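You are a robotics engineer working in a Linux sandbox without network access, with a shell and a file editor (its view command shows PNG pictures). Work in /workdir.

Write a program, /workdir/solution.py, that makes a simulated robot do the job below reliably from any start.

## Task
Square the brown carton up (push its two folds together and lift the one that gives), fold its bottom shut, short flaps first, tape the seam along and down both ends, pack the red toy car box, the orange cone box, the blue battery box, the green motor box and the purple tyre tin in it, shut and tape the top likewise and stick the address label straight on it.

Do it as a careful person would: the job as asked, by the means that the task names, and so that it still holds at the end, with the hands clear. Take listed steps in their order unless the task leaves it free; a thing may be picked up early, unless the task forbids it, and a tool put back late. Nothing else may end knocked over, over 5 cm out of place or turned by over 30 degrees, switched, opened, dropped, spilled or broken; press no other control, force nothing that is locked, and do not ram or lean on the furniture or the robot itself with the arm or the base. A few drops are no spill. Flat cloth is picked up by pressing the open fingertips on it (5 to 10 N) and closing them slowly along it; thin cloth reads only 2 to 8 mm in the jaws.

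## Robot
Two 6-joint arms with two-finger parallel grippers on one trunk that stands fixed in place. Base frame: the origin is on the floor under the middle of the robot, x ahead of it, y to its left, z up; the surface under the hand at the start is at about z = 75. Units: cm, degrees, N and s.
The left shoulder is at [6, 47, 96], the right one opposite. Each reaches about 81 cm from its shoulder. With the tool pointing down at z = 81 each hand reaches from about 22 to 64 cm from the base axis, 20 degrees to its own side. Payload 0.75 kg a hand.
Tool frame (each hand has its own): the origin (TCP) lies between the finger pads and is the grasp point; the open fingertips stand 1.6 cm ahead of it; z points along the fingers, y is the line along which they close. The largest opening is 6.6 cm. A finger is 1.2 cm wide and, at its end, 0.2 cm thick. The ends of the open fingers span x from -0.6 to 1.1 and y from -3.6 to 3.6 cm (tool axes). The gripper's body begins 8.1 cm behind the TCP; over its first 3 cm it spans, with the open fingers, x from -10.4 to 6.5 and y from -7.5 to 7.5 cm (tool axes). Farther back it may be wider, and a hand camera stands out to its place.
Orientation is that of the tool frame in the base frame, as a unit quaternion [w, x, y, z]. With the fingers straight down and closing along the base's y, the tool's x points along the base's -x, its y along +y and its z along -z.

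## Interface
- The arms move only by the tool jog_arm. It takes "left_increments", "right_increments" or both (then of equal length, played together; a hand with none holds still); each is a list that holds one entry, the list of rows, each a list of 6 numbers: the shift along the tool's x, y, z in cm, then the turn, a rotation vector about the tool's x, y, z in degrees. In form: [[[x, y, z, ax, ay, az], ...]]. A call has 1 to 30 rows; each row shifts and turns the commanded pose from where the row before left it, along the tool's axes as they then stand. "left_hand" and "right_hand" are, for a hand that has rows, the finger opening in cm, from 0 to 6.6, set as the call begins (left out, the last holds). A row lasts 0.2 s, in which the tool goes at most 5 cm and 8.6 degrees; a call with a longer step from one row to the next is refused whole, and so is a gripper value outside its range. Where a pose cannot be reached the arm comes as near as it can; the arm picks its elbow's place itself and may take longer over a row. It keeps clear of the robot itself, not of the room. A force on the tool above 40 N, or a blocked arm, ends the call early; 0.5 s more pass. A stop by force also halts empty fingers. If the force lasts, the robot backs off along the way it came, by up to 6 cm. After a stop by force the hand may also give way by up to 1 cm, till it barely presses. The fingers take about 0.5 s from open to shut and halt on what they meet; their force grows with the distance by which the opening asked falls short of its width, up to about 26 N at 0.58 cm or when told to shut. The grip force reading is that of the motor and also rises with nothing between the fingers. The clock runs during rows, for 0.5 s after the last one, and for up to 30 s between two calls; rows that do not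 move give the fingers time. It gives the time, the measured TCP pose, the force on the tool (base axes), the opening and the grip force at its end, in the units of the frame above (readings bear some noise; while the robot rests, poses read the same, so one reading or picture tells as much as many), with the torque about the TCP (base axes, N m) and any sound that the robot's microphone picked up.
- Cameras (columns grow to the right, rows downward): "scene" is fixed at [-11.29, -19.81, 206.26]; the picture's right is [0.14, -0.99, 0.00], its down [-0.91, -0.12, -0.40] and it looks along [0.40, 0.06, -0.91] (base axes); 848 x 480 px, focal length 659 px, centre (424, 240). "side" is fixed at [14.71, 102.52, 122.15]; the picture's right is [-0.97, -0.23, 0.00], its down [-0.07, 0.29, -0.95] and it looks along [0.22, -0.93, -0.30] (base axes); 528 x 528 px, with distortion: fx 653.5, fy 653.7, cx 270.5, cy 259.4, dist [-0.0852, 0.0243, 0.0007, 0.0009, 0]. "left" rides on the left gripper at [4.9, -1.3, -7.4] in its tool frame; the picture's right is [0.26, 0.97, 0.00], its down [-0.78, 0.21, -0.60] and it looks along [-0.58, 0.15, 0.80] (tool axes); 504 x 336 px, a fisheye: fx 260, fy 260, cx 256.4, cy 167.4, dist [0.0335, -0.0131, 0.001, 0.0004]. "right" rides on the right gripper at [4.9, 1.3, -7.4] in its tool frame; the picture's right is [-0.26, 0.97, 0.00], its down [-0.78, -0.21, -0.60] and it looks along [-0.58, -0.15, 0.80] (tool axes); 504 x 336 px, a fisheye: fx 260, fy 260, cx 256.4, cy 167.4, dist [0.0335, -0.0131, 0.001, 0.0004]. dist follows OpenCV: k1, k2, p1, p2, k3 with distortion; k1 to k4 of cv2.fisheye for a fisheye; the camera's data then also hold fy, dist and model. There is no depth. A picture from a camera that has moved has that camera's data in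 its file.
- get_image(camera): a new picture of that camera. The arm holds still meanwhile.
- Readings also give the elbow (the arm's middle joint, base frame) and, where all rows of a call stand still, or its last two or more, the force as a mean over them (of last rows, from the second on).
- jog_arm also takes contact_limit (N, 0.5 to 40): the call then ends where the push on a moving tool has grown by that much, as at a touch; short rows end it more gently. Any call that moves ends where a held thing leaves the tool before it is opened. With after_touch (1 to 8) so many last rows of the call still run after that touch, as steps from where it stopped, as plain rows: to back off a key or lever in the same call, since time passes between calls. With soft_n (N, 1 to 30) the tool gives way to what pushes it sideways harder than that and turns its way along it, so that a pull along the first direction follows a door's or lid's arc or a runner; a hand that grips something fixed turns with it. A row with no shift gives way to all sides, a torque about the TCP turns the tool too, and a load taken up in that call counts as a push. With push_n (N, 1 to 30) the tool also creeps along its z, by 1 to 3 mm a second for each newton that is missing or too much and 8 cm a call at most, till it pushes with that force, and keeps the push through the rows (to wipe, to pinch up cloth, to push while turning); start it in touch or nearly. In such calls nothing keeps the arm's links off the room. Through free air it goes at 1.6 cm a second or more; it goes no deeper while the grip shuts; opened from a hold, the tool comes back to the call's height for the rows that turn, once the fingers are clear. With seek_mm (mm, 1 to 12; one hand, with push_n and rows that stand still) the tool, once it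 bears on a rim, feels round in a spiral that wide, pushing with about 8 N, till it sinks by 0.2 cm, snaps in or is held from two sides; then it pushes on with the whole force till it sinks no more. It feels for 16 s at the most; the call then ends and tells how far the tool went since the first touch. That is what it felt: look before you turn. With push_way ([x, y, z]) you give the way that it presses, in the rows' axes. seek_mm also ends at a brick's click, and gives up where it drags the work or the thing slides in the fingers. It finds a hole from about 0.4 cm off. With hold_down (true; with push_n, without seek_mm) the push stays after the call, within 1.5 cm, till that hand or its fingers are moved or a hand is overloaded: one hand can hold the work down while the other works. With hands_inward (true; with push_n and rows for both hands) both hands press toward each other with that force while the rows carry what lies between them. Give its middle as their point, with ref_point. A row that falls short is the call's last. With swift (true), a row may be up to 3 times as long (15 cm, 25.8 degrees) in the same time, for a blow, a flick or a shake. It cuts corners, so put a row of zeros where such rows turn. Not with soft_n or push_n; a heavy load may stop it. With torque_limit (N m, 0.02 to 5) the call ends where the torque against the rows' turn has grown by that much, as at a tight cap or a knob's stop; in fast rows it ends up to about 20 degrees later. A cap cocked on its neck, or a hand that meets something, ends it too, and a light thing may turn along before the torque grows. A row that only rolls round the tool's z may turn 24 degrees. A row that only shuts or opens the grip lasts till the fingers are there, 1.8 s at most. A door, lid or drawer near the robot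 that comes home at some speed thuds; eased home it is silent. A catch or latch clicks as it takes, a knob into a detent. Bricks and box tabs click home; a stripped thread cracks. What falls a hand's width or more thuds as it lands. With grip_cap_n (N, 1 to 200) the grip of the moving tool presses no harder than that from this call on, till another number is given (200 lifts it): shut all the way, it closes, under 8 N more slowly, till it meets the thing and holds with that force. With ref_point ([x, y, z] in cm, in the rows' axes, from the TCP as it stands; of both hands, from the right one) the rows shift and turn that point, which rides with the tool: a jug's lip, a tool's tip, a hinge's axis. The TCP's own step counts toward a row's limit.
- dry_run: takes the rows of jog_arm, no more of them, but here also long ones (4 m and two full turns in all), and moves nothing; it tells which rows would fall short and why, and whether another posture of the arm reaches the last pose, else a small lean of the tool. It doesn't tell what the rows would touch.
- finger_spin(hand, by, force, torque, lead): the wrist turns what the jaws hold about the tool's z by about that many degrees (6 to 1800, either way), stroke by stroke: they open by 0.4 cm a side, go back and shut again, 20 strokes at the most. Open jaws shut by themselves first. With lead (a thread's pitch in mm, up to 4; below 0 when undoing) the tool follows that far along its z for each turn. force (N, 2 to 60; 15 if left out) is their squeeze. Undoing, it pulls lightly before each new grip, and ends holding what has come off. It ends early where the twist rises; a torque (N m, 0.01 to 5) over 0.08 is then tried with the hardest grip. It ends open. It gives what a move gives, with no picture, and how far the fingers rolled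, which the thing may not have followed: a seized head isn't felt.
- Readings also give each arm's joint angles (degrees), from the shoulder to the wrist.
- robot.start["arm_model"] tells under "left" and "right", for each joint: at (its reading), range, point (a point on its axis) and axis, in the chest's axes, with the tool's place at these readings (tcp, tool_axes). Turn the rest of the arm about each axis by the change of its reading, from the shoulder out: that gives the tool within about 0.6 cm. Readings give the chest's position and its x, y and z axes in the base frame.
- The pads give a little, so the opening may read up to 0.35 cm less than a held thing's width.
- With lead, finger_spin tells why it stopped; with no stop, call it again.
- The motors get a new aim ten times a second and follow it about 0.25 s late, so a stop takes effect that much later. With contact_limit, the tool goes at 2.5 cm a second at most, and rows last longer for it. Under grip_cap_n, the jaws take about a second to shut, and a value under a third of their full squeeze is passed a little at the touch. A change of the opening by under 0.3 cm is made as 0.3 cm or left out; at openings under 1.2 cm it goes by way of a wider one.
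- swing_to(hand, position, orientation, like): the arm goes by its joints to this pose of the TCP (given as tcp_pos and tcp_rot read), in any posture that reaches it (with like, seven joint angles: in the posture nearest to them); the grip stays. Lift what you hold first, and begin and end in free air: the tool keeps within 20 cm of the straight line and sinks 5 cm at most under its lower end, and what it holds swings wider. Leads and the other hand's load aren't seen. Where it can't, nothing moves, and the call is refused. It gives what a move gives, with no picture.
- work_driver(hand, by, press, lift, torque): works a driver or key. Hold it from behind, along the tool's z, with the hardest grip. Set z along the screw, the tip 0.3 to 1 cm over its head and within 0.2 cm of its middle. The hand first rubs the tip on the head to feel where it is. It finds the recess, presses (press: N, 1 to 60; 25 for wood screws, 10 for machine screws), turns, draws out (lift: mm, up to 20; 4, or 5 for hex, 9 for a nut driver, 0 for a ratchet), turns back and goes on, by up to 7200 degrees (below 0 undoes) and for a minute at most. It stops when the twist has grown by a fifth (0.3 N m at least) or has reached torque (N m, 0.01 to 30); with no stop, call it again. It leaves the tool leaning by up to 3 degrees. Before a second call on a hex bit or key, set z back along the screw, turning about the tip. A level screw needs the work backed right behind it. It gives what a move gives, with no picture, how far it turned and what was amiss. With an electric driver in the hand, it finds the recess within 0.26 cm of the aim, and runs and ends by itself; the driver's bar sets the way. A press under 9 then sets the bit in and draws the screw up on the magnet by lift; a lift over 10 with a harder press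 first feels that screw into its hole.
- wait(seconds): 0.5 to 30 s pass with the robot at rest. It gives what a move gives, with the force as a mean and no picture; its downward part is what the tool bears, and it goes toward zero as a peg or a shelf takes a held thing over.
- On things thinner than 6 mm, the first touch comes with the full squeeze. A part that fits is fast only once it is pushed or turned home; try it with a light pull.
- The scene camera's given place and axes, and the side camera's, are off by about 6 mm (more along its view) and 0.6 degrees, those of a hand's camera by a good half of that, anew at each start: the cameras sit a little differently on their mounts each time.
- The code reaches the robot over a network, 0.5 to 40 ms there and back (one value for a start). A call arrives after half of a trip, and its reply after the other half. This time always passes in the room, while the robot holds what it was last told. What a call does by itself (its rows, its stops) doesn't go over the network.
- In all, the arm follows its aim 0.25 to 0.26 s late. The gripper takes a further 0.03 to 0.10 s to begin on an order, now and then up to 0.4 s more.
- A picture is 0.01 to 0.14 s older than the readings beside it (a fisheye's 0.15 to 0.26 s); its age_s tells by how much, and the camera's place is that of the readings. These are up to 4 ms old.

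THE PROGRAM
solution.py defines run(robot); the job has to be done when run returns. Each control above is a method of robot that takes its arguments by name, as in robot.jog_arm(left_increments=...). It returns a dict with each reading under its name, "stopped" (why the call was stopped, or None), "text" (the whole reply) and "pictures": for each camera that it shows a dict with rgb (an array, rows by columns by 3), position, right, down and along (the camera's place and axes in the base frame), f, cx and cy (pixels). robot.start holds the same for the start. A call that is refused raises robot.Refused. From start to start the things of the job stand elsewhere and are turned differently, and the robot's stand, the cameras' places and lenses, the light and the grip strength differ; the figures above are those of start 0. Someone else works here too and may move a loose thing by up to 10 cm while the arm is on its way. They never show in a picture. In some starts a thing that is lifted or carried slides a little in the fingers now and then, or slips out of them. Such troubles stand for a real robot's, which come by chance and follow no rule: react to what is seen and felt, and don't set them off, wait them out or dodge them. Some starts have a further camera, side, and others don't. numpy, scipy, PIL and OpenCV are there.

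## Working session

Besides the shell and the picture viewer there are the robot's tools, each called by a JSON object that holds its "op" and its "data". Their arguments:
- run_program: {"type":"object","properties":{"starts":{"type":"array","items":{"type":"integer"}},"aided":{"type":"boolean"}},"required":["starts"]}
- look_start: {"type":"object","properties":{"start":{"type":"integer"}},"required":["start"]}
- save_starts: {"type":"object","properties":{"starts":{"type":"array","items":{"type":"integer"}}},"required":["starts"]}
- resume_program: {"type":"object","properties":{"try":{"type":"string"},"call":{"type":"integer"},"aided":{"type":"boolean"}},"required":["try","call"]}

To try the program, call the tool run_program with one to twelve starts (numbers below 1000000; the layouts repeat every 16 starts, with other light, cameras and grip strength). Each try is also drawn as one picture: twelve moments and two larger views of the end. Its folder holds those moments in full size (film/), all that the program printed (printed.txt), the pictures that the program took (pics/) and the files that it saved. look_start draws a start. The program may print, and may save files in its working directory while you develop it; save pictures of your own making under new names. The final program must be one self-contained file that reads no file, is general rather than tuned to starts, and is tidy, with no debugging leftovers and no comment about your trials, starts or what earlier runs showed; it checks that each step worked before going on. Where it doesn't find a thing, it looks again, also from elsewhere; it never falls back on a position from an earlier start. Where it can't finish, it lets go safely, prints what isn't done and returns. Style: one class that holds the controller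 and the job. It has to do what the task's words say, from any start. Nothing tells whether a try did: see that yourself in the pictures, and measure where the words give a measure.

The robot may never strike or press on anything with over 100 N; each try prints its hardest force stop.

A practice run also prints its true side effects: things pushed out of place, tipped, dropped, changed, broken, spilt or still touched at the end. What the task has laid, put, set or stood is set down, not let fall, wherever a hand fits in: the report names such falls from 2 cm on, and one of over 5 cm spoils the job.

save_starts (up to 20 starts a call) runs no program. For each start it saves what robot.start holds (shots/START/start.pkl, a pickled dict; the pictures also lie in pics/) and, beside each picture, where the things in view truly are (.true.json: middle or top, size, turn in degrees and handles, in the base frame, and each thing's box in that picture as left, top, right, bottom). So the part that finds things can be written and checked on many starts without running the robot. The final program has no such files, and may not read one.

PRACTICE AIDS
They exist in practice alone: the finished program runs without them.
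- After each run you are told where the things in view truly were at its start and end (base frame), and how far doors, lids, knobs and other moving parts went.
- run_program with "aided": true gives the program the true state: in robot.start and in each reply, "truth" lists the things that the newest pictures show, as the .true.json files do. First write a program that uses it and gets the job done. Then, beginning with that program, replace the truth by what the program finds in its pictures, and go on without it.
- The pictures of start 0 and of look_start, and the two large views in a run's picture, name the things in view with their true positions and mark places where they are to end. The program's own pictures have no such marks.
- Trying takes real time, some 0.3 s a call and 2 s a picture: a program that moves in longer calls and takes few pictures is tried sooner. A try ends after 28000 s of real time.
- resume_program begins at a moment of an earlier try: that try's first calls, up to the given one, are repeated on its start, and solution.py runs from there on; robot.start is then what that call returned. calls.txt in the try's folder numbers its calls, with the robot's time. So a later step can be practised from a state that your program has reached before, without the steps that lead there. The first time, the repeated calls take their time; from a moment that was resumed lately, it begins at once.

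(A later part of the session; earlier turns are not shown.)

View /workdir/v/a.png

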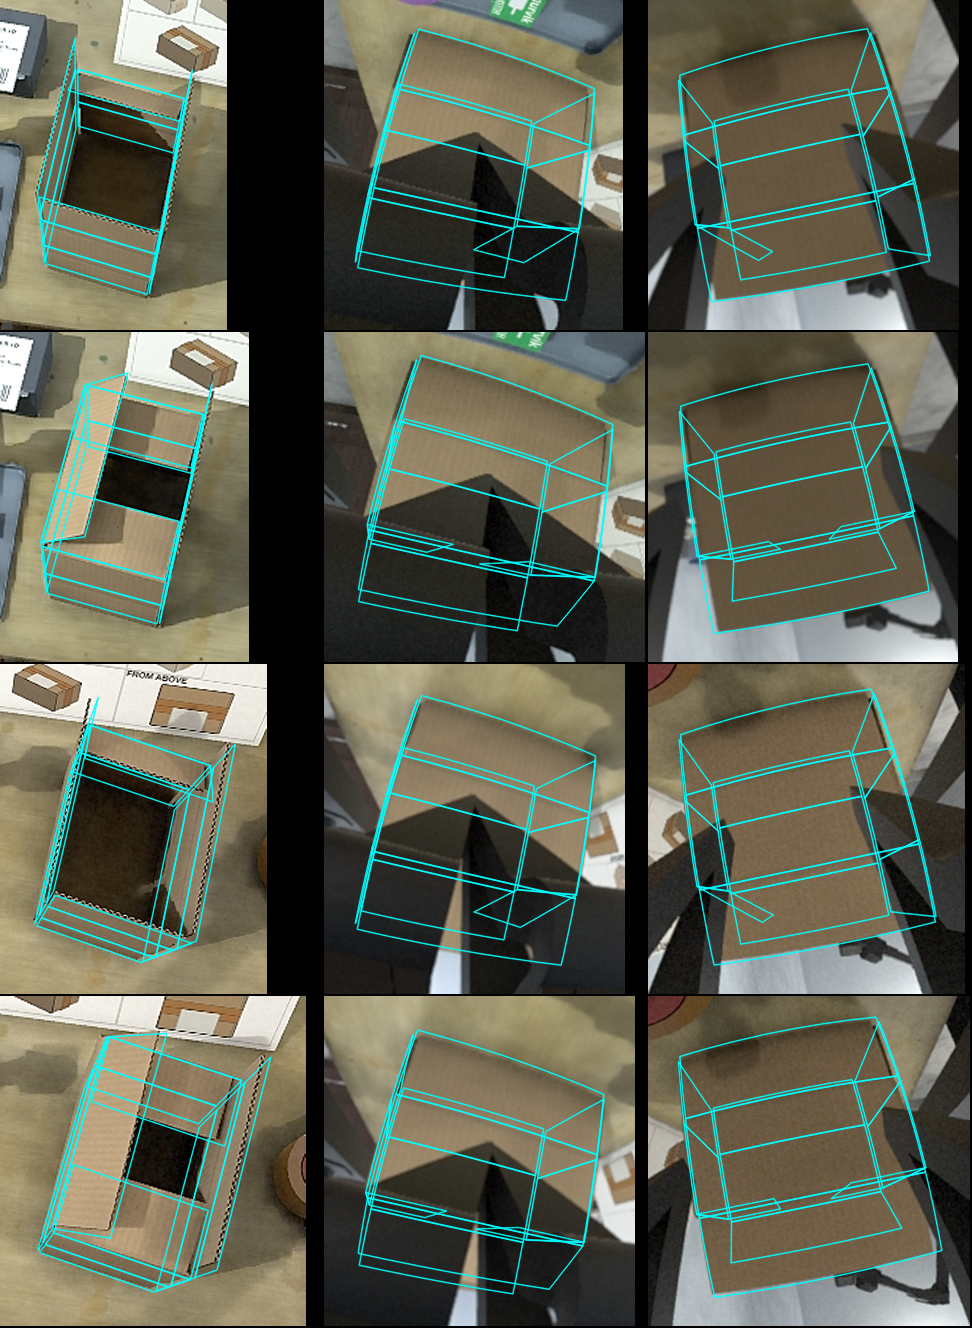

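```bash
cd /workdir && wc -l p/*.py && cat p/b && cat p/00_geo.py
```

```text
  212 p/00_geo.py
  200 p/10_see.py
  208 p/20_move.py
   94 p/25_cal.py
  140 p/30_square.py
  113 p/35_flaps.py
   99 p/40_tape.py
    1 p/90_run.py
   59 p/95_dev.py
   53 p/mock.py
   23 p/mockpatch.py
 1202 total
#!/bin/bash
# b [FROM CALL] : build the dev solution
cd /workdir; cat p/[0-9][0-9]_*.py > solution.py; echo "VERBOSE = ${V:-1}" >> solution.py
[ -n "$1" ] && echo "FROM, CALL = '$1', $2" >> solution.py
[ -n "$3" ] && echo "STEP = $3" >> solution.py
python -m pyflakes solution.py 2>/dev/null | grep -v "FROM\|CALL\|STEP"; true
"""Squares a flat carton up, folds and tapes its bottom, packs it, shuts and tapes its top and labels it.

Lengths are in cm and angles in degrees. A pose is a pair of a position and a matrix whose columns are the axes.
"""
import cv2
import numpy as np
from scipy.optimize import least_squares, minimize
from scipy.spatial.transform import Rotation

X, Y, Z = np.eye(3)
SIDE = {'left': 1, 'right': -1}
TABLE = 75.0


# ---------------------------------------------------------------- geometry

def vec(*values):
    return np.array(values, float)


def unit(v):
    return np.asarray(v, float) / np.linalg.norm(v)


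def sin(angle):
    return np.sin(np.radians(angle))


def cos(angle):
    return np.cos(np.radians(angle))


def spin(vector):
    """The rotation that a rotation vector stands for."""
    return Rotation.from_rotvec(vector, degrees=True).as_matrix()


def turn(axis, angle):
    return spin(unit(axis) * angle)


def spin_of(axes):
    return Rotation.from_matrix(axes).as_rotvec(degrees=True)


def heading(v):
    return np.degrees(np.arctan2(v[1], v[0]))


def frame(z, y):
    """Axes with this z, and with y as near to the given one as can be."""
    z = unit(z)
    x = unit(np.cross(y, z))
    return np.column_stack([x, np.cross(z, x), z])


def pointing(azimuth, dip, roll=0):
    """Tool axes that point along an azimuth and dip under the level; at roll 0 the hand's camera is underneath."""
    return turn(Z, azimuth) @ frame([cos(dip), 0, -sin(dip)], Y) @ turn(Z, roll)


DOWN = pointing(0, 90)
WEDGE = pointing(0, 78, 90)


def tip_at(point, axes, across=0.0):
    """The pose that puts the fingertips' middle, or a spot so far along the jaws' line, at the point."""
    return point - axes @ (TIP + across * Y), axes


def shifted(pose, by):
    return pose[0] + by, pose[1]


def pushing(pose, force):
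    """The pose together with the force that the hand is to exert there."""
    return pose[0], pose[1], np.asarray(force, float)


def blend(a, b, t):
    force = sum(share * pose[2] for share, pose in ((1 - t, a), (t, b)) if len(pose) > 2) + np.zeros(3)
    return a[0] + (b[0] - a[0]) * t, a[1] @ spin(spin_of(a[1].T @ b[1]) * t), force


def block(low, high, pitch=1.5):
    """Points on the faces of a box."""
    lines = [np.linspace(a, b, int(np.ceil((b - a) / pitch)) + 1) for a, b in zip(low, high)]
    points = np.stack(np.meshgrid(*lines), -1).reshape(-1, 3)
    return points[(np.isclose(points, low) | np.isclose(points, high)).any(1)]


# ---------------------------------------------------------------- the arms

LIMITS = vec((-175, -104, 8, -175, 4, -175), (175, 70, 178, 175, 126, 175))
FRICTION = vec(0.14, 0.60, 0.43, 0.14, 0.22, 0.18)      # lag of each joint behind its command
FRICTION_PER_LOAD = vec(0, 0.06, 0, 0.1, 0, 0)
SAG_PER_LOAD = vec(0, 0.2, 0.11, 0.48, 0.25, 0)
GIVE = vec(0.3, 0.3, 0.2, 0.8, 0.6, 3.3)                # how far each joint gives way to a torque of 1 N m
TIP = vec(0.25, 0, 1.6)                                 # the middle of the fingertips, in the tool's axes
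BODY = np.vstack([block((-3.3, -7.5, -10), (3.3, 7.5, -7.8)), block((3.5, -2.9, -9), (6.4, 2.9, -6.8)),
                  block((-10.8, -2.2, -14), (-6, 2.2, -10)), block((-3, -3, -23), (3, 3, -10))])


def hand_points(pose, opening=6.6):
    """Points on the fingers, the gripper's body, its camera and the wrist."""
    fingers = [(0.25 + x * (0.85 + 0.3 * back), y * (opening / 2 + inner * (0.2 + 0.42 * back)), 1.6 - back)
               for back in range(9) for x in (-1, 0, 1) for y in (-1, 1) for inner in (0, 1)]
    return np.vstack([fingers, BODY]) @ pose[1].T + pose[0]


def shoulder(hand):
    return vec(6, 47 * SIDE[hand], 96)


def links(hand, q):
    """The tool's pose at these joint angles, and each joint's point and axis."""
    sign, base = -SIDE[hand], shoulder(hand)
    out = vec(cos(sign * q[0]), sin(sign * q[0]), 0)
    across = vec(-out[1], out[0], 0)
    elbow = base + 30.59 * (out * sin(q[1] + 11.2) + Z * cos(q[1] + 11.2))
    fore = out * sin(q[1] + q[2]) + Z * cos(q[1] + q[2])
    wrist = elbow + 30 * fore
    bend = turn(fore, sign * q[3]) @ across
    z = turn(bend, q[4]) @ fore
    pose = wrist + 20 * z, frame(z, turn(z, sign * q[5]) @ bend)
    return (pose, np.array([base, base, elbow, wrist, wrist, wrist]),
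            np.array([sign * Z, across, across, sign * fore, bend, sign * z]))


def forward(hand, q):
    return links(hand, q)[0]


def inverse(hand, pose, flex=1):
    """The joint angles that give this pose with the wrist bent to this side, or None where it is too far off."""
    (point, axes), sign = pose[:2], -SIDE[hand]
    z, y = axes[:, 2], axes[:, 1]
    reach = point - 20 * z - shoulder(hand)
    span = np.linalg.norm(reach)
    if not 5 < span < 60.5:
        return None
    out = unit(reach * (1, 1, 0))
    across = vec(-out[1], out[0], 0)
    upper = np.degrees(np.arctan2(reach @ out, reach[2]) - np.arccos((30.59 ** 2 + span ** 2 - 900) / (61.18 * span)))
    fore = (reach - 30.59 * (out * sin(upper) + Z * cos(upper))) / 30
    under = np.cross(across, fore)
    roll = heading(flex * vec(z @ under, z @ across))
    bend = across * cos(roll) - under * sin(roll)
    return vec(sign * heading(out), upper - 11.2, heading((fore[2], fore @ out)) % 360 - upper + 11.2, sign * roll,
               flex * np.degrees(np.arccos(np.clip(z @ fore, -1, 1))), sign * heading((bend @ y, np.cross(bend, y) @ z)))


def leeway(hand, pose, flex=1):
    """How far the nearest joint is from its limit at this pose; negative where the pose is out of reach."""
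    q = inverse(hand, pose, flex)
    return -99.0 if q is None else np.min((q * (1, 1, 1, 1, flex, 1) - LIMITS) * ((1,), (-1,)))


def easiest(hand, poses):
    """The first of the poses that is well within the joints' limits, or else the one that is most so."""
    return max(poses, key=lambda pose: min(leeway(hand, pose), 15))


def lead(hand, q, way, forces=()):
    """What the joints' commands must be ahead by, against friction and weight and to exert forces at points of the tool."""
    (point, axes), points, pins = links(hand, q)

    def torques(where, force):
        return (np.cross(where - points, force / 100) * pins).sum(1)

    load = sum(torques(middle, -9.81 * mass * Z) * (np.arange(6) < count)
               for middle, mass, count in (((points[1] + points[2]) / 2, 0.9, 2), ((points[2] + points[3]) / 2, 0.8, 3),
                                           (point - 10 * axes[:, 2], 0.9, 6)))
    return ((FRICTION + FRICTION_PER_LOAD * np.abs(load)) * way - SAG_PER_LOAD * load
            + GIVE * sum(torques(point + axes @ where, force) for where, force in forces))


# ---------------------------------------------------------------- cameras

def pixel(camera, points):
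    """Where points fall in a camera's picture."""
    local = (np.asarray(points, float) - camera['position']) @ camera['axes']
    k = camera.get('dist')
    if camera.get('model') == 'fisheye':
        radius = np.hypot(local[..., 0], local[..., 1]) + 1e-9
        angle = np.arctan2(radius, local[..., 2])
        bent = angle * (1 + k[0] * angle ** 2 + k[1] * angle ** 4 + k[2] * angle ** 6 + k[3] * angle ** 8)
        flat = local[..., :2] * (np.where(angle < 1.4, bent, 9) / radius)[..., None]
    else:
        flat = local[..., :2] / np.maximum(local[..., 2:], 1)
        if k is not None:
            square = (flat ** 2).sum(-1, keepdims=True)
            flat = flat * (1 + k[0] * square + k[1] * square ** 2)
    return flat * (camera['f'], camera.get('fy', camera['f'])) + (camera['cx'], camera['cy'])


def nudged(camera, error):
    """The camera moved by three lengths and turned by three angles, along and about its own axes."""
    return {**camera, 'position': camera['position'] + camera['axes'] @ error[:3],
            'axes': camera['axes'] @ spin(error[3:])}


def grid(middle, axes, half, scale):
    """Points on a rectangle, scale to a cm: columns run along the first axis, rows along the second."""
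    a, b = np.meshgrid(*[np.arange(-round(h * scale), round(h * scale) + 1) / scale for h in half])
    return middle + a[..., None] * axes[:, 0] + b[..., None] * axes[:, 1]


def sample(camera, points, image=None):
    """The picture's colours, or those of an image like it, at a grid of points."""
    at = pixel(camera, points).astype('float32')
    return cv2.remap(camera['rgb'] if image is None else image, at[..., 0], at[..., 1], cv2.INTER_LINEAR)
```

```bash
cd /workdir && cat p/10_see.py p/20_move.py
```

```text
def cast(camera, points, origin, normal=Z):
    """Where the camera's rays through the points meet a plane whose normal points toward it."""
    rays = points - camera['position']
    return camera['position'] + rays * (((origin - camera['position']) @ normal) / np.minimum(rays @ normal, -0.5))[..., None]


# ---------------------------------------------------------------- colours and outlines

WOOD = vec(1.116, 1, 0.719)                             # the table's colour, which serves as a white balance
COLOURS = {'red': (0, 18, 0.42, 9), 'orange': (40, 19, 0.55, 9), 'blue': (-108, 25, 0.35, 9),
           'green': (145, 35, 0.3, 9), 'purple': (-62, 25, 0.35, 9), 'brown': (46, 13, 0.2, 0.7),
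           'grey': (-127, 45, 0.07, 0.3), 'yellow': (75, 22, 0.17, 0.7)}    # hue, its leeway, least and most chroma


def balance(views):
    """What a camera's colours must be multiplied by, going by the bare wood in its pictures."""
    plane = grid(vec(48, -5, TABLE), np.eye(3), (20, 60), 1)
    logs = np.log(np.vstack([sample(seen, plane, cv2.blur(seen['rgb'], (3, 3))).reshape(-1, 3) for seen in views]) + 0.5)
    ratios = logs[logs[:, 1] > 3.7] - logs[logs[:, 1] > 3.7, 1:2]
    ratios = ratios[(np.abs(ratios - np.log(WOOD)) < (0.25, 1, 0.2)).all(1)]
    wood = np.percentile(ratios, 20, axis=0)
    for _ in range(8):
        wood = np.median(ratios[np.abs(ratios[:, 0] - wood[0]) < 0.04], axis=0)
    return WOOD / np.exp(wood)


def tint(rgb, gains):
    """Hue, chroma and the brightness beside that of wood and card; glare changes neither of the first two."""
    red, green, blue = cv2.split(cv2.GaussianBlur((rgb * gains).astype('float32'), (0, 0), 0.7))
    hue, chroma = heading((red - green, green - blue)), np.hypot(red - green, green - blue)
    light = (red + green + blue) / 3 + 2
    level = np.percentile(np.append(light[(np.abs(hue - 60) < 22) & (chroma > 0.2 * light) & (light > 30)], 90), 65)
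    return hue, chroma / np.minimum(light, level), light / level


def likeness(seen, colour):
    """From 1 for the colour down to -1 for another; greys, as of the robot or of print, hardly count."""
    hue, chroma, light = seen['tint']
    if colour == 'white':
        depth = np.minimum((light - 1.2) / 0.35, (0.2 - chroma / light) / 0.06)
    else:
        middle, slack, least, most = COLOURS[colour]
        depth = np.minimum((slack - np.abs((hue - middle + 180) % 360 - 180)) / 6,
                           np.minimum(chroma - least, most - chroma) / (0.25 * least))
    other = np.interp(chroma / np.maximum(light, 1) ** 2, (0.15, 0.25), (0.25, 1))
    return (np.clip(0.5 + depth / 2, 0, 1) * (1 + other) - other).astype('float32')


def corners(low, high):
    return block(low, high, 1000)


def slab(length, width, low, high):
    return corners((-length / 2, -width / 2, low), (length / 2, width / 2, high))


def drum(radius, low, high):
    return np.array([(radius * cos(a), radius * sin(a), z) for a in range(0, 360, 20) for z in (low, high)])


def spot(place):
    """The pose on the table that a place, which is x, y and a heading, stands for."""
    return vec(place[0], place[1], TABLE), turn(Z, place[2])


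def within(place, points):
    """Points given in the axes of a place, in the base's."""
    middle, axes = spot(place)
    return middle + np.asarray(points, float) @ axes.T


def outline(camera, solids, plane):
    """How much of each cell of a grid the convex solids cover, as the camera sees them."""
    mask, cell = np.zeros(plane.shape[:2], 'uint8'), np.array([plane[0, 1], plane[1, 0]]) - plane[0, 0]
    normal = unit(np.cross(*cell))
    for points in solids:
        flat = (cast(camera, points, plane[0, 0], normal) - plane[0, 0]) @ cell.T / (cell[0] @ cell[0])
        cv2.fillConvexPoly(mask, cv2.convexHull(np.round(flat * 16).astype('int32')), 255, cv2.LINE_AA, 4)
    return mask.astype('float32') / 255


def rim(mask, width):
    return cv2.dilate(mask, np.ones((2 * width + 1,) * 2, 'uint8')) - mask


def search(seen, colour, solids, middle, reach, headings, scale=3):
    """The place within reach of the middle where the solids best cover a patch of the colour."""
    points = np.vstack(solids)
    height, radius = TABLE + points[:, 2].mean(), np.ceil(np.linalg.norm(np.ptp(points, axis=0)) * 0.7 + 2)
    middle, reach = vec(*middle[:2], height), np.broadcast_to(reach, 2)
    weights = sample(seen, grid(middle, np.eye(3), reach + radius, scale), likeness(seen, colour))
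    plane, best = grid(middle, np.eye(3), (radius, radius), scale), []
    for angle in headings:
        mask = outline(seen, [within((*middle[:2], angle), points) for points in solids], plane)
        _, score, _, at = cv2.minMaxLoc(cv2.matchTemplate(weights, mask - 0.7 * rim(mask, scale), cv2.TM_CCORR))
        best.append((score, *(middle[:2] + vec(*at) / scale - reach), angle))
    return vec(*max(best)[1:])


def fit(views, colour, model, guess, steps, scale=6):
    """Adjusts the figures that shape and place a model's solids till their outline covers the colour in all views.

    Gives the figures, and the share of the outline that shows the colour in the view that shows most of it.
    """
    points, layers = np.vstack(model(guess)), []
    middle = (points.min(0) + points.max(0)) / 2
    for seen in views:
        axes = frame(seen['position'] - middle, seen['axes'][:, 1])
        flat = (cast(seen, points, middle, axes[:, 2]) - middle) @ axes
        plane = grid(middle, axes, np.minimum(np.abs(flat).max(0)[:2] + 4, 45), scale)
        layers.append((seen, plane, sample(seen, plane, likeness(seen, colour))))

    def cost(change):
        shapes = model(guess + change * steps)
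        return 0.02 * change @ change - sum(np.vdot(outline(seen, shapes, plane), weights)
                                            for seen, plane, weights in layers) / scale ** 2

    change = np.zeros(len(guess))
    for size in (1, -0.5, 0.25):
        simplex = change + size * np.vstack([0 * change, np.eye(len(change))])
        change = minimize(cost, change, method='Nelder-Mead',
                          options={'initial_simplex': simplex, 'xatol': 0.03, 'fatol': 1}).x
    figures = guess + change * steps
    masks = [(outline(seen, model(figures), plane), weights) for seen, plane, weights in layers]
    return figures, max(np.vdot(mask, weights > 0) / (mask.sum() + 1) for mask, weights in masks)


# ---------------------------------------------------------------- the things

GOODS = {'red box': (8.5, 4.0, 3.6), 'orange box': (7.0, 4.2, 3.2), 'blue box': (6.0, 3.1, 3.6),
         'green box': (5.0, 3.6, 3.0), 'purple tin': (4.9, 4.9, 3.6)}
LOOKS = {'carton': ('brown', [slab(25.4, 37.2, 0.2, 0.8)]),      # colour, and the solids that have it
         'tray': ('grey', [slab(23, 24, 0.2, 1.1)]),
         'label': ('white', [slab(11.4, 7.6, 7.48, 7.52)]),
         'tape gun': ('red', [drum(3.7, 5.3, 5.4), corners((-19.3, -4.0, 1.8), (-6.1, -2.0, 4.0))]),
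         **{name: (name.split()[0], [drum(length / 2, 0.4, 0.4 + height) if length == width
                                     else slab(length, width, 0.4, 0.4 + height)])
            for name, (length, width, height) in GOODS.items()}}
BULK = {'platform': [corners((-42, -62, 0), (17.5, 62, 8.3))],   # solids to keep clear of, if not those above
        'table': [corners((42, -70, 0), (90, 70, 27)), corners((29, 28, 0), (90, 70, 15))],
        'label': [slab(11.4, 7.6, 0, 7.6), slab(12, 12, 0, 7.6) + 2.6 * X],
        'tape gun': [slab(10.8, 6, 0, 5.5), slab(6, 10.8, 0, 5.5), slab(8.8, 8.8, 0, 5.5),
                     corners((-19.5, -4.2, 0), (0, -1.8, 4.2)), corners((-8.5, -4, 0), (0, 1.5, 1)),
                     corners((0, -7.2, 0), (11.8, 0, 5.5))]}
MARKS = {'carton': [((x, y, z), (2, 2)) for x in (-12.5, 12.5) for y, z in ((18.4, 0.7), (-18.4, 0.9), (3.6, 1))]
                   + [((x, 3.6, 1.1), (2.3, 2)) for x in (-5, 5)],      # level patches to recognise, and half sizes
         'tray': [((x, y, 0.9), (2, 2)) for x in (-11, 11) for y in (-11.5, 11.5)],
         'label': [((x, 0, 7.5), (2.5, 3.4)) for x in (-3, 3)],
         'tape gun': [((0, 0, 5.4), (4, 4))],
         **{name: [((0, 0, 0.4 + height), vec(length, width) * (0.35 if length == width else 0.45))]
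            for name, (length, width, height) in GOODS.items()}}

GUN_GRASP, GUN_MIDDLE, ROLLER = vec(-8.4, -3, 3.4), vec(0, -1, 2.9), vec(10.5, -5.7, 2.9)      # in the gun's axes


def gun_in_hand(slide, rise, angle):
    """The gun's pose in the tool's axes."""
    axes = DOWN.T @ turn(Y, angle)
    return -axes @ (GUN_GRASP + (slide, 0, rise)), axes


UPRIGHT = np.eye(3)                                     # the carton's own x runs along its seam, z to its upper end
LYING = np.column_stack([Y, -Z, -X])
OPEN, SHUT = (0, 0, 0, 0), (90, 90, 90, 90)             # angles of an end's far, near, left and right flap
RIM = 4.65                                              # from the carton's middle to its short flaps' hinges


def panels(axes, upper, lower, square=90):
    """The walls and flaps of the carton with these axes, about its middle."""
    sheets = []
    for index, (out, apart, half, high) in enumerate(((X, 11.3, 7.5, RIM), (-X, 11.3, 7.5, RIM),
                                                      (Y, 7.8, 11, 5.1), (-Y, 7.8, 11, 5.1))):
        hinges = [out * apart + np.outer((-half, half), np.cross(Z, out)) + end * high * Z for end in (1, -1)]
        sheets.append(np.vstack(hinges))
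        for hinge, end, angle in zip(hinges, (1, -1), (upper[index], lower[index])):
            sheets.append(np.vstack([hinge, hinge + 7.65 * (end * Z * cos(angle) - out * sin(angle))]))
    shear = np.column_stack([X, vec(cos(square), sin(square), 0), Z])
    return np.array(sheets) @ (axes @ shear).T


def resting(sheets):
    return sheets - sheets[..., 2].min() * Z


def recognise(reference, seen, middle, axes, half, reach, scale=5):
    """The pixel at which a level patch of the reference picture shows in another picture, or None."""
    distance = np.linalg.norm(middle - seen['position'])
    if distance > 65 or not np.all(np.abs(pixel(seen, middle) / (seen['cx'], seen['cy']) - 1) < 1):
        return None
    pattern = sample(reference, grid(middle, axes, half, scale))
    scores = cv2.matchTemplate(sample(seen, grid(middle, axes, np.add(half, reach), scale)),
                               cv2.GaussianBlur(pattern, (0, 0), distance / 100), cv2.TM_CCOEFF_NORMED)
    _, best, _, (column, row) = cv2.minMaxLoc(scores)
    if best < 0.72 or not (0 < row < scores.shape[0] - 1 and 0 < column < scores.shape[1] - 1):
        return None
    at = [index + (a - c) / (2 * (a - 2 * b + c) - 1e-6)
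          for index, (a, b, c) in ((column, scores[row, column - 1:column + 2]), (row, scores[row - 1:row + 2, column]))]
    return pixel(seen, middle + axes[:, :2] @ (at - (vec(*scores.shape[::-1]) - 1) / 2) / scale)


class Packer:
    """Controls the robot and does the job."""

    def __init__(self, robot):
        self.robot, self.last = robot, robot.start
        self.offset = {hand: np.zeros(6) for hand in SIDE}       # true joint angles less their readings
        self.camera_error = {name: np.zeros(6) for name in ('scene', *SIDE)}
        self.way = {hand: np.zeros(6) for hand in SIDE}          # the way in which each joint last went
        self.flex = dict.fromkeys(SIDE, 1)                       # the side to which each wrist is bent
        self.aim, self.sent, self.mount = {}, {}, {}
        self.load = {hand: np.zeros((0, 3)) for hand in SIDE}    # points on what a hand holds, in its axes
        self.weight = {hand: [] for hand in SIDE}                # where and with what force it bears that
        self.contact = dict.fromkeys(SIDE, TIP)                  # where it exerts forces
        self.place = {'platform': np.zeros(3)}
        self.looks = dict(LOOKS)
        self.gains = {name: np.ones(3) for name in self.camera_error}
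        for hand in SIDE:
            point, axes = self.aim[hand] = self.pose(hand)
            seen = robot.start['pictures'][hand]
            self.mount[hand] = (axes.T @ (seen['position'] - point),
                                axes.T @ np.column_stack([seen['right'], seen['down'], seen['along']]))
            self.rebase(hand)

    # ------------------------------------------------------------ moving

    def reading(self, hand):
        return np.delete(np.array(self.last[hand + '_joint angles'], float), 2)

    def pose(self, hand):
        return forward(hand, self.reading(hand) + self.offset[hand])

    def tip(self, hand, across=0.0):
        """Where the fingertips' middle is, or a spot so far along the jaws' line."""
        point, axes = self.pose(hand)
        return point + axes @ (TIP + across * Y)

    def lag(self, hand):
        """How far the hand is from where it was sent."""
        return self.pose(hand)[0] - self.aim[hand][0]

    def opening(self, hand):
        return self.last[hand + '_opening']

    def rebase(self, hand):
        """Takes the hand to be free, so that the next move makes up for what it is off by."""
        q = self.reading(hand)
        self.sent[hand] = forward(hand, q + lead(hand, q, self.way[hand], self.weight[hand]))

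    def plan(self, hand, poses):
        """For each pose the joints' ways and the command that gets the hand there."""
        steps, before, way = [], inverse(hand, self.aim[hand], self.flex[hand]), self.way[hand]
        for pose in poses:
            q = inverse(hand, pose, self.flex[hand])
            if leeway(hand, pose, self.flex[hand]) < 0 or np.abs(q - before).max() > 90:
                raise RuntimeError(f'the {hand} hand cannot reach {np.round(pose[0])}')
            way, before = np.clip(way + (q - before) / 0.1, -1, 1), q
            q = q - self.offset[hand]
            forces = [*self.weight[hand], (self.contact[hand], pose[2])]
            steps.append((pose, way, forward(hand, q + lead(hand, q, way, forces))))
        return steps

    def go(self, left=None, right=None, step=3.0, angle=7.0, touching=(), **options):
        """Moves the hands together along straight lines through their poses; tells whether nothing stopped them.

        Hands that push, or are touching something, keep their command, and so go on pressing.
        """
        routes = {hand: route if isinstance(route, list) else [route]
                  for hand, route in (('left', left), ('right', right)) if route is not None}
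        tracks = {hand: [self.aim[hand]] for hand in routes}
        for index in range(max(map(len, routes.values()))):
            legs = {hand: (tracks[hand][-1], route[min(index, len(route) - 1)]) for hand, route in routes.items()}
            count = 1 + int(max(max(np.linalg.norm(b[0] - a[0]) / step, np.linalg.norm(spin_of(a[1].T @ b[1])) / angle,
                                    np.linalg.norm(blend(a, b, 1)[2] - blend(a, b, 0)[2]) / 3)
                                for a, b in legs.values()) - 1e-6)
            for hand, (a, b) in legs.items():
                tracks[hand] += [blend(a, b, (i + 1) / count) for i in range(count)]
        plans = {hand: self.plan(hand, track[1:]) for hand, track in tracks.items()}
        rows = {hand: [] for hand in plans}
        for steps in zip(*plans.values()):
            legs = {hand: (self.sent[hand], command) for hand, (_, _, command) in zip(plans, steps)}
            count = 1 + int(max(max(np.linalg.norm(b[0] - a[0]) / 4.9, np.linalg.norm(spin_of(a[1].T @ b[1])) / 8.5)
                                for a, b in legs.values()))
            if len(next(iter(rows.values()))) + count > 30 and not self.send(rows, options):
                return False
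            for hand, state in zip(plans, steps):
                poses = [blend(*legs[hand], i / count) for i in range(count + 1)]
                rows[hand] += [np.r_[a[1].T @ (b[0] - a[0]), spin_of(a[1].T @ b[1])].tolist() for a, b in zip(poses, poses[1:])]
                self.aim[hand], self.way[hand], self.sent[hand] = state
        if not self.send(rows, options):
            return False
        for hand in plans:
            if hand not in touching and not self.aim[hand][2].any():
                self.rebase(hand)
        return True

    def send(self, rows, options):
        """Plays the rows and empties them."""
        self.last = self.robot.jog_arm(**{hand + '_increments': [list(rows[hand])] for hand in rows}, **options)
        stopped = self.last['stopped'] or any(np.linalg.norm(self.lag(hand)) > 9 for hand in rows)
        for hand in rows:
            rows[hand].clear()
            if stopped:
                self.aim[hand] = self.pose(hand)
                self.rebase(hand)
        return not stopped

    def move(self, left=None, right=None, **options):
        """Like go, for moves that nothing should stop."""
        if not self.go(left, right, **options):
            raise RuntimeError('an arm was stopped on its way')

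    def swing(self, hand, pose):
        """Takes the hand to a pose with its wrist bent to the other side."""
        self.flex[hand] *= -1
        q = inverse(hand, pose, self.flex[hand]) - self.offset[hand]
        self.way[hand] = np.sign(q - self.reading(hand))
        point, axes = self.sent[hand] = forward(hand, q + lead(hand, q, self.way[hand], self.weight[hand]))
        self.last = self.robot.swing_to(hand=hand, position=point.tolist(), like=np.insert(q, 2, 0).tolist(),
                                        orientation=np.roll(Rotation.from_matrix(axes).as_quat(), 1).tolist())
        self.aim[hand], self.flex[hand] = pose, np.sign(self.reading(hand)[4])
        if np.abs(self.reading(hand) - q).max() > 10:
            raise RuntimeError(f'the {hand} wrist did not swing over')

    def grip(self, hand, opening, rows=4, **options):
        self.move(**{hand: [self.aim[hand]] * rows, hand + '_hand': opening}, **options)

    def touch(self, hand, pose, way=-Z, most=3.0, needed=True):
        """Feels from a pose along a way till the hand is held back; tells how far from the pose that is."""
        for depth in np.arange(0.6, most, 0.5):
            self.move(**{hand: shifted(pose, depth * way)}, step=0.5, touching=[hand])
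            if -self.lag(hand) @ way > 0.5:
                return (self.pose(hand)[0] - pose[0]) @ way
        if needed:
            raise RuntimeError(f'the {hand} hand feels nothing at {np.round(pose[0])}')
        return most

    def gaps(self, points, ignored=()):
        """For each solid around, how far each point lies outside it in x, y and z."""
        for name in self.place.keys() - set(ignored):
            middle, axes = spot(self.place[name])
            local = (points - middle) @ axes
            for solid in BULK.get(name) or [np.vstack(self.looks[name][1])]:
                yield np.maximum(solid.min(0) - (0, 0, 99) - local, local - solid.max(0))

    def room(self, points, *ignored):
        """The least distance from the points to the things around; negative where they are inside one."""
        return min((np.linalg.norm(np.maximum(gap, 0), axis=1) + np.minimum(gap.max(1), 0)).min()
                   for gap in self.gaps(points, ignored))

    def deficit(self, hand, pose):
        """How much higher the hand and its load would have to be to pass clear over everything."""
        points = np.vstack([hand_points(pose), self.load[hand] @ pose[1].T + pose[0]])
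        return 2 + max(np.max(-gap[gap[:, :2].max(1) < 1.5, 2], initial=TABLE - points[:, 2].min())
                       for gap in self.gaps(points))

    def route(self, hand, goal):
        """Poses that take the hand to the goal by its joints, raised where something is in the way."""
        if leeway(hand, goal) < 0:
            raise RuntimeError(f'the {hand} hand cannot reach {np.round(goal[0])}')
        start = self.aim[hand]
        ends = [shifted(pose, max(0, self.deficit(hand, pose)) * Z) for pose in (start, goal)]
        a, b = [inverse(hand, high if leeway(hand, high) > 0 else low) for high, low in zip(ends, (start, goal))]
        fine = [forward(hand, q) for q in np.linspace(a, b, 40)]
        cost = np.cumsum([0] + [max(np.linalg.norm(v[0] - u[0]) / 4.0, np.linalg.norm(spin_of(u[1].T @ v[1])) / 7.0,
                                    np.abs(b - a).max() / 39 / 10.0) for u, v in zip(fine, fine[1:])])
        share = np.interp(np.linspace(0, cost[-1], int(cost[-1]) + 2), cost, np.linspace(0, 1, 40))
        poses = [forward(hand, a + (b - a) * t) for t in share]
        need = np.maximum([self.deficit(hand, pose) for pose in poses], 0)
        index = np.arange(len(need))
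        lift = np.maximum((need - 1.5 * np.abs(index - index[:, None])).max(1), 0)
        return [shifted(pose, up * Z) for pose, up in zip(poses, lift)] + [goal]

    def travel(self, left=None, right=None, **options):
        """Takes hands through free air to poses that can be come down on."""
        goals = {'left': left, 'right': right}
        self.move(**{hand: self.route(hand, goal) for hand, goal in goals.items() if goal is not None},
                  step=4.5, angle=8.0, **options)

    def park(self, *hands):
        """Draws the hands, or both, back over the robot's own platform, out of the scene camera's view."""
        self.travel(**{hand: (vec(8, 29 * SIDE[hand], 104), pointing(-90 * SIDE[hand], 80)) for hand in hands or SIDE})

    # ------------------------------------------------------------ taking pictures

    def look(self, name):
        """A new picture, with the camera's true place."""
        if name in SIDE:
            self.last = self.robot.wait(seconds=0.5)
        seen = dict(self.robot.get_image(camera=name)['pictures'][name], name=name)
        seen['told'] = np.array(seen['position'], float), np.column_stack([seen['right'], seen['down'], seen['along']])
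        seen['tint'] = tint(seen['rgb'], self.gains[name])
        seen['readings'] = {hand: self.reading(hand) for hand in SIDE}
        return self.placed(seen, self.offset, self.camera_error)

    def placed(self, seen, offset, camera_error):
        """The picture with the place that its camera has, given these errors of the joints and the cameras."""
        name, (point, axes) = seen['name'], seen['told']
        if name in SIDE:
            tool, tool_axes = forward(name, seen['readings'][name] + offset[name])
            point, axes = tool + tool_axes @ self.mount[name][0], tool_axes @ self.mount[name][1]
        return nudged({**seen, 'position': point, 'axes': axes}, camera_error[name])

    def viewpoint(self, hand, target, axes, distance):
        """The pose with these axes in which the hand's camera sees the target beyond the fingers."""
        return target - axes @ (distance * unit([-0.4, 0.1 * SIDE[hand], 0.91]) + self.mount[hand][0]), axes
```

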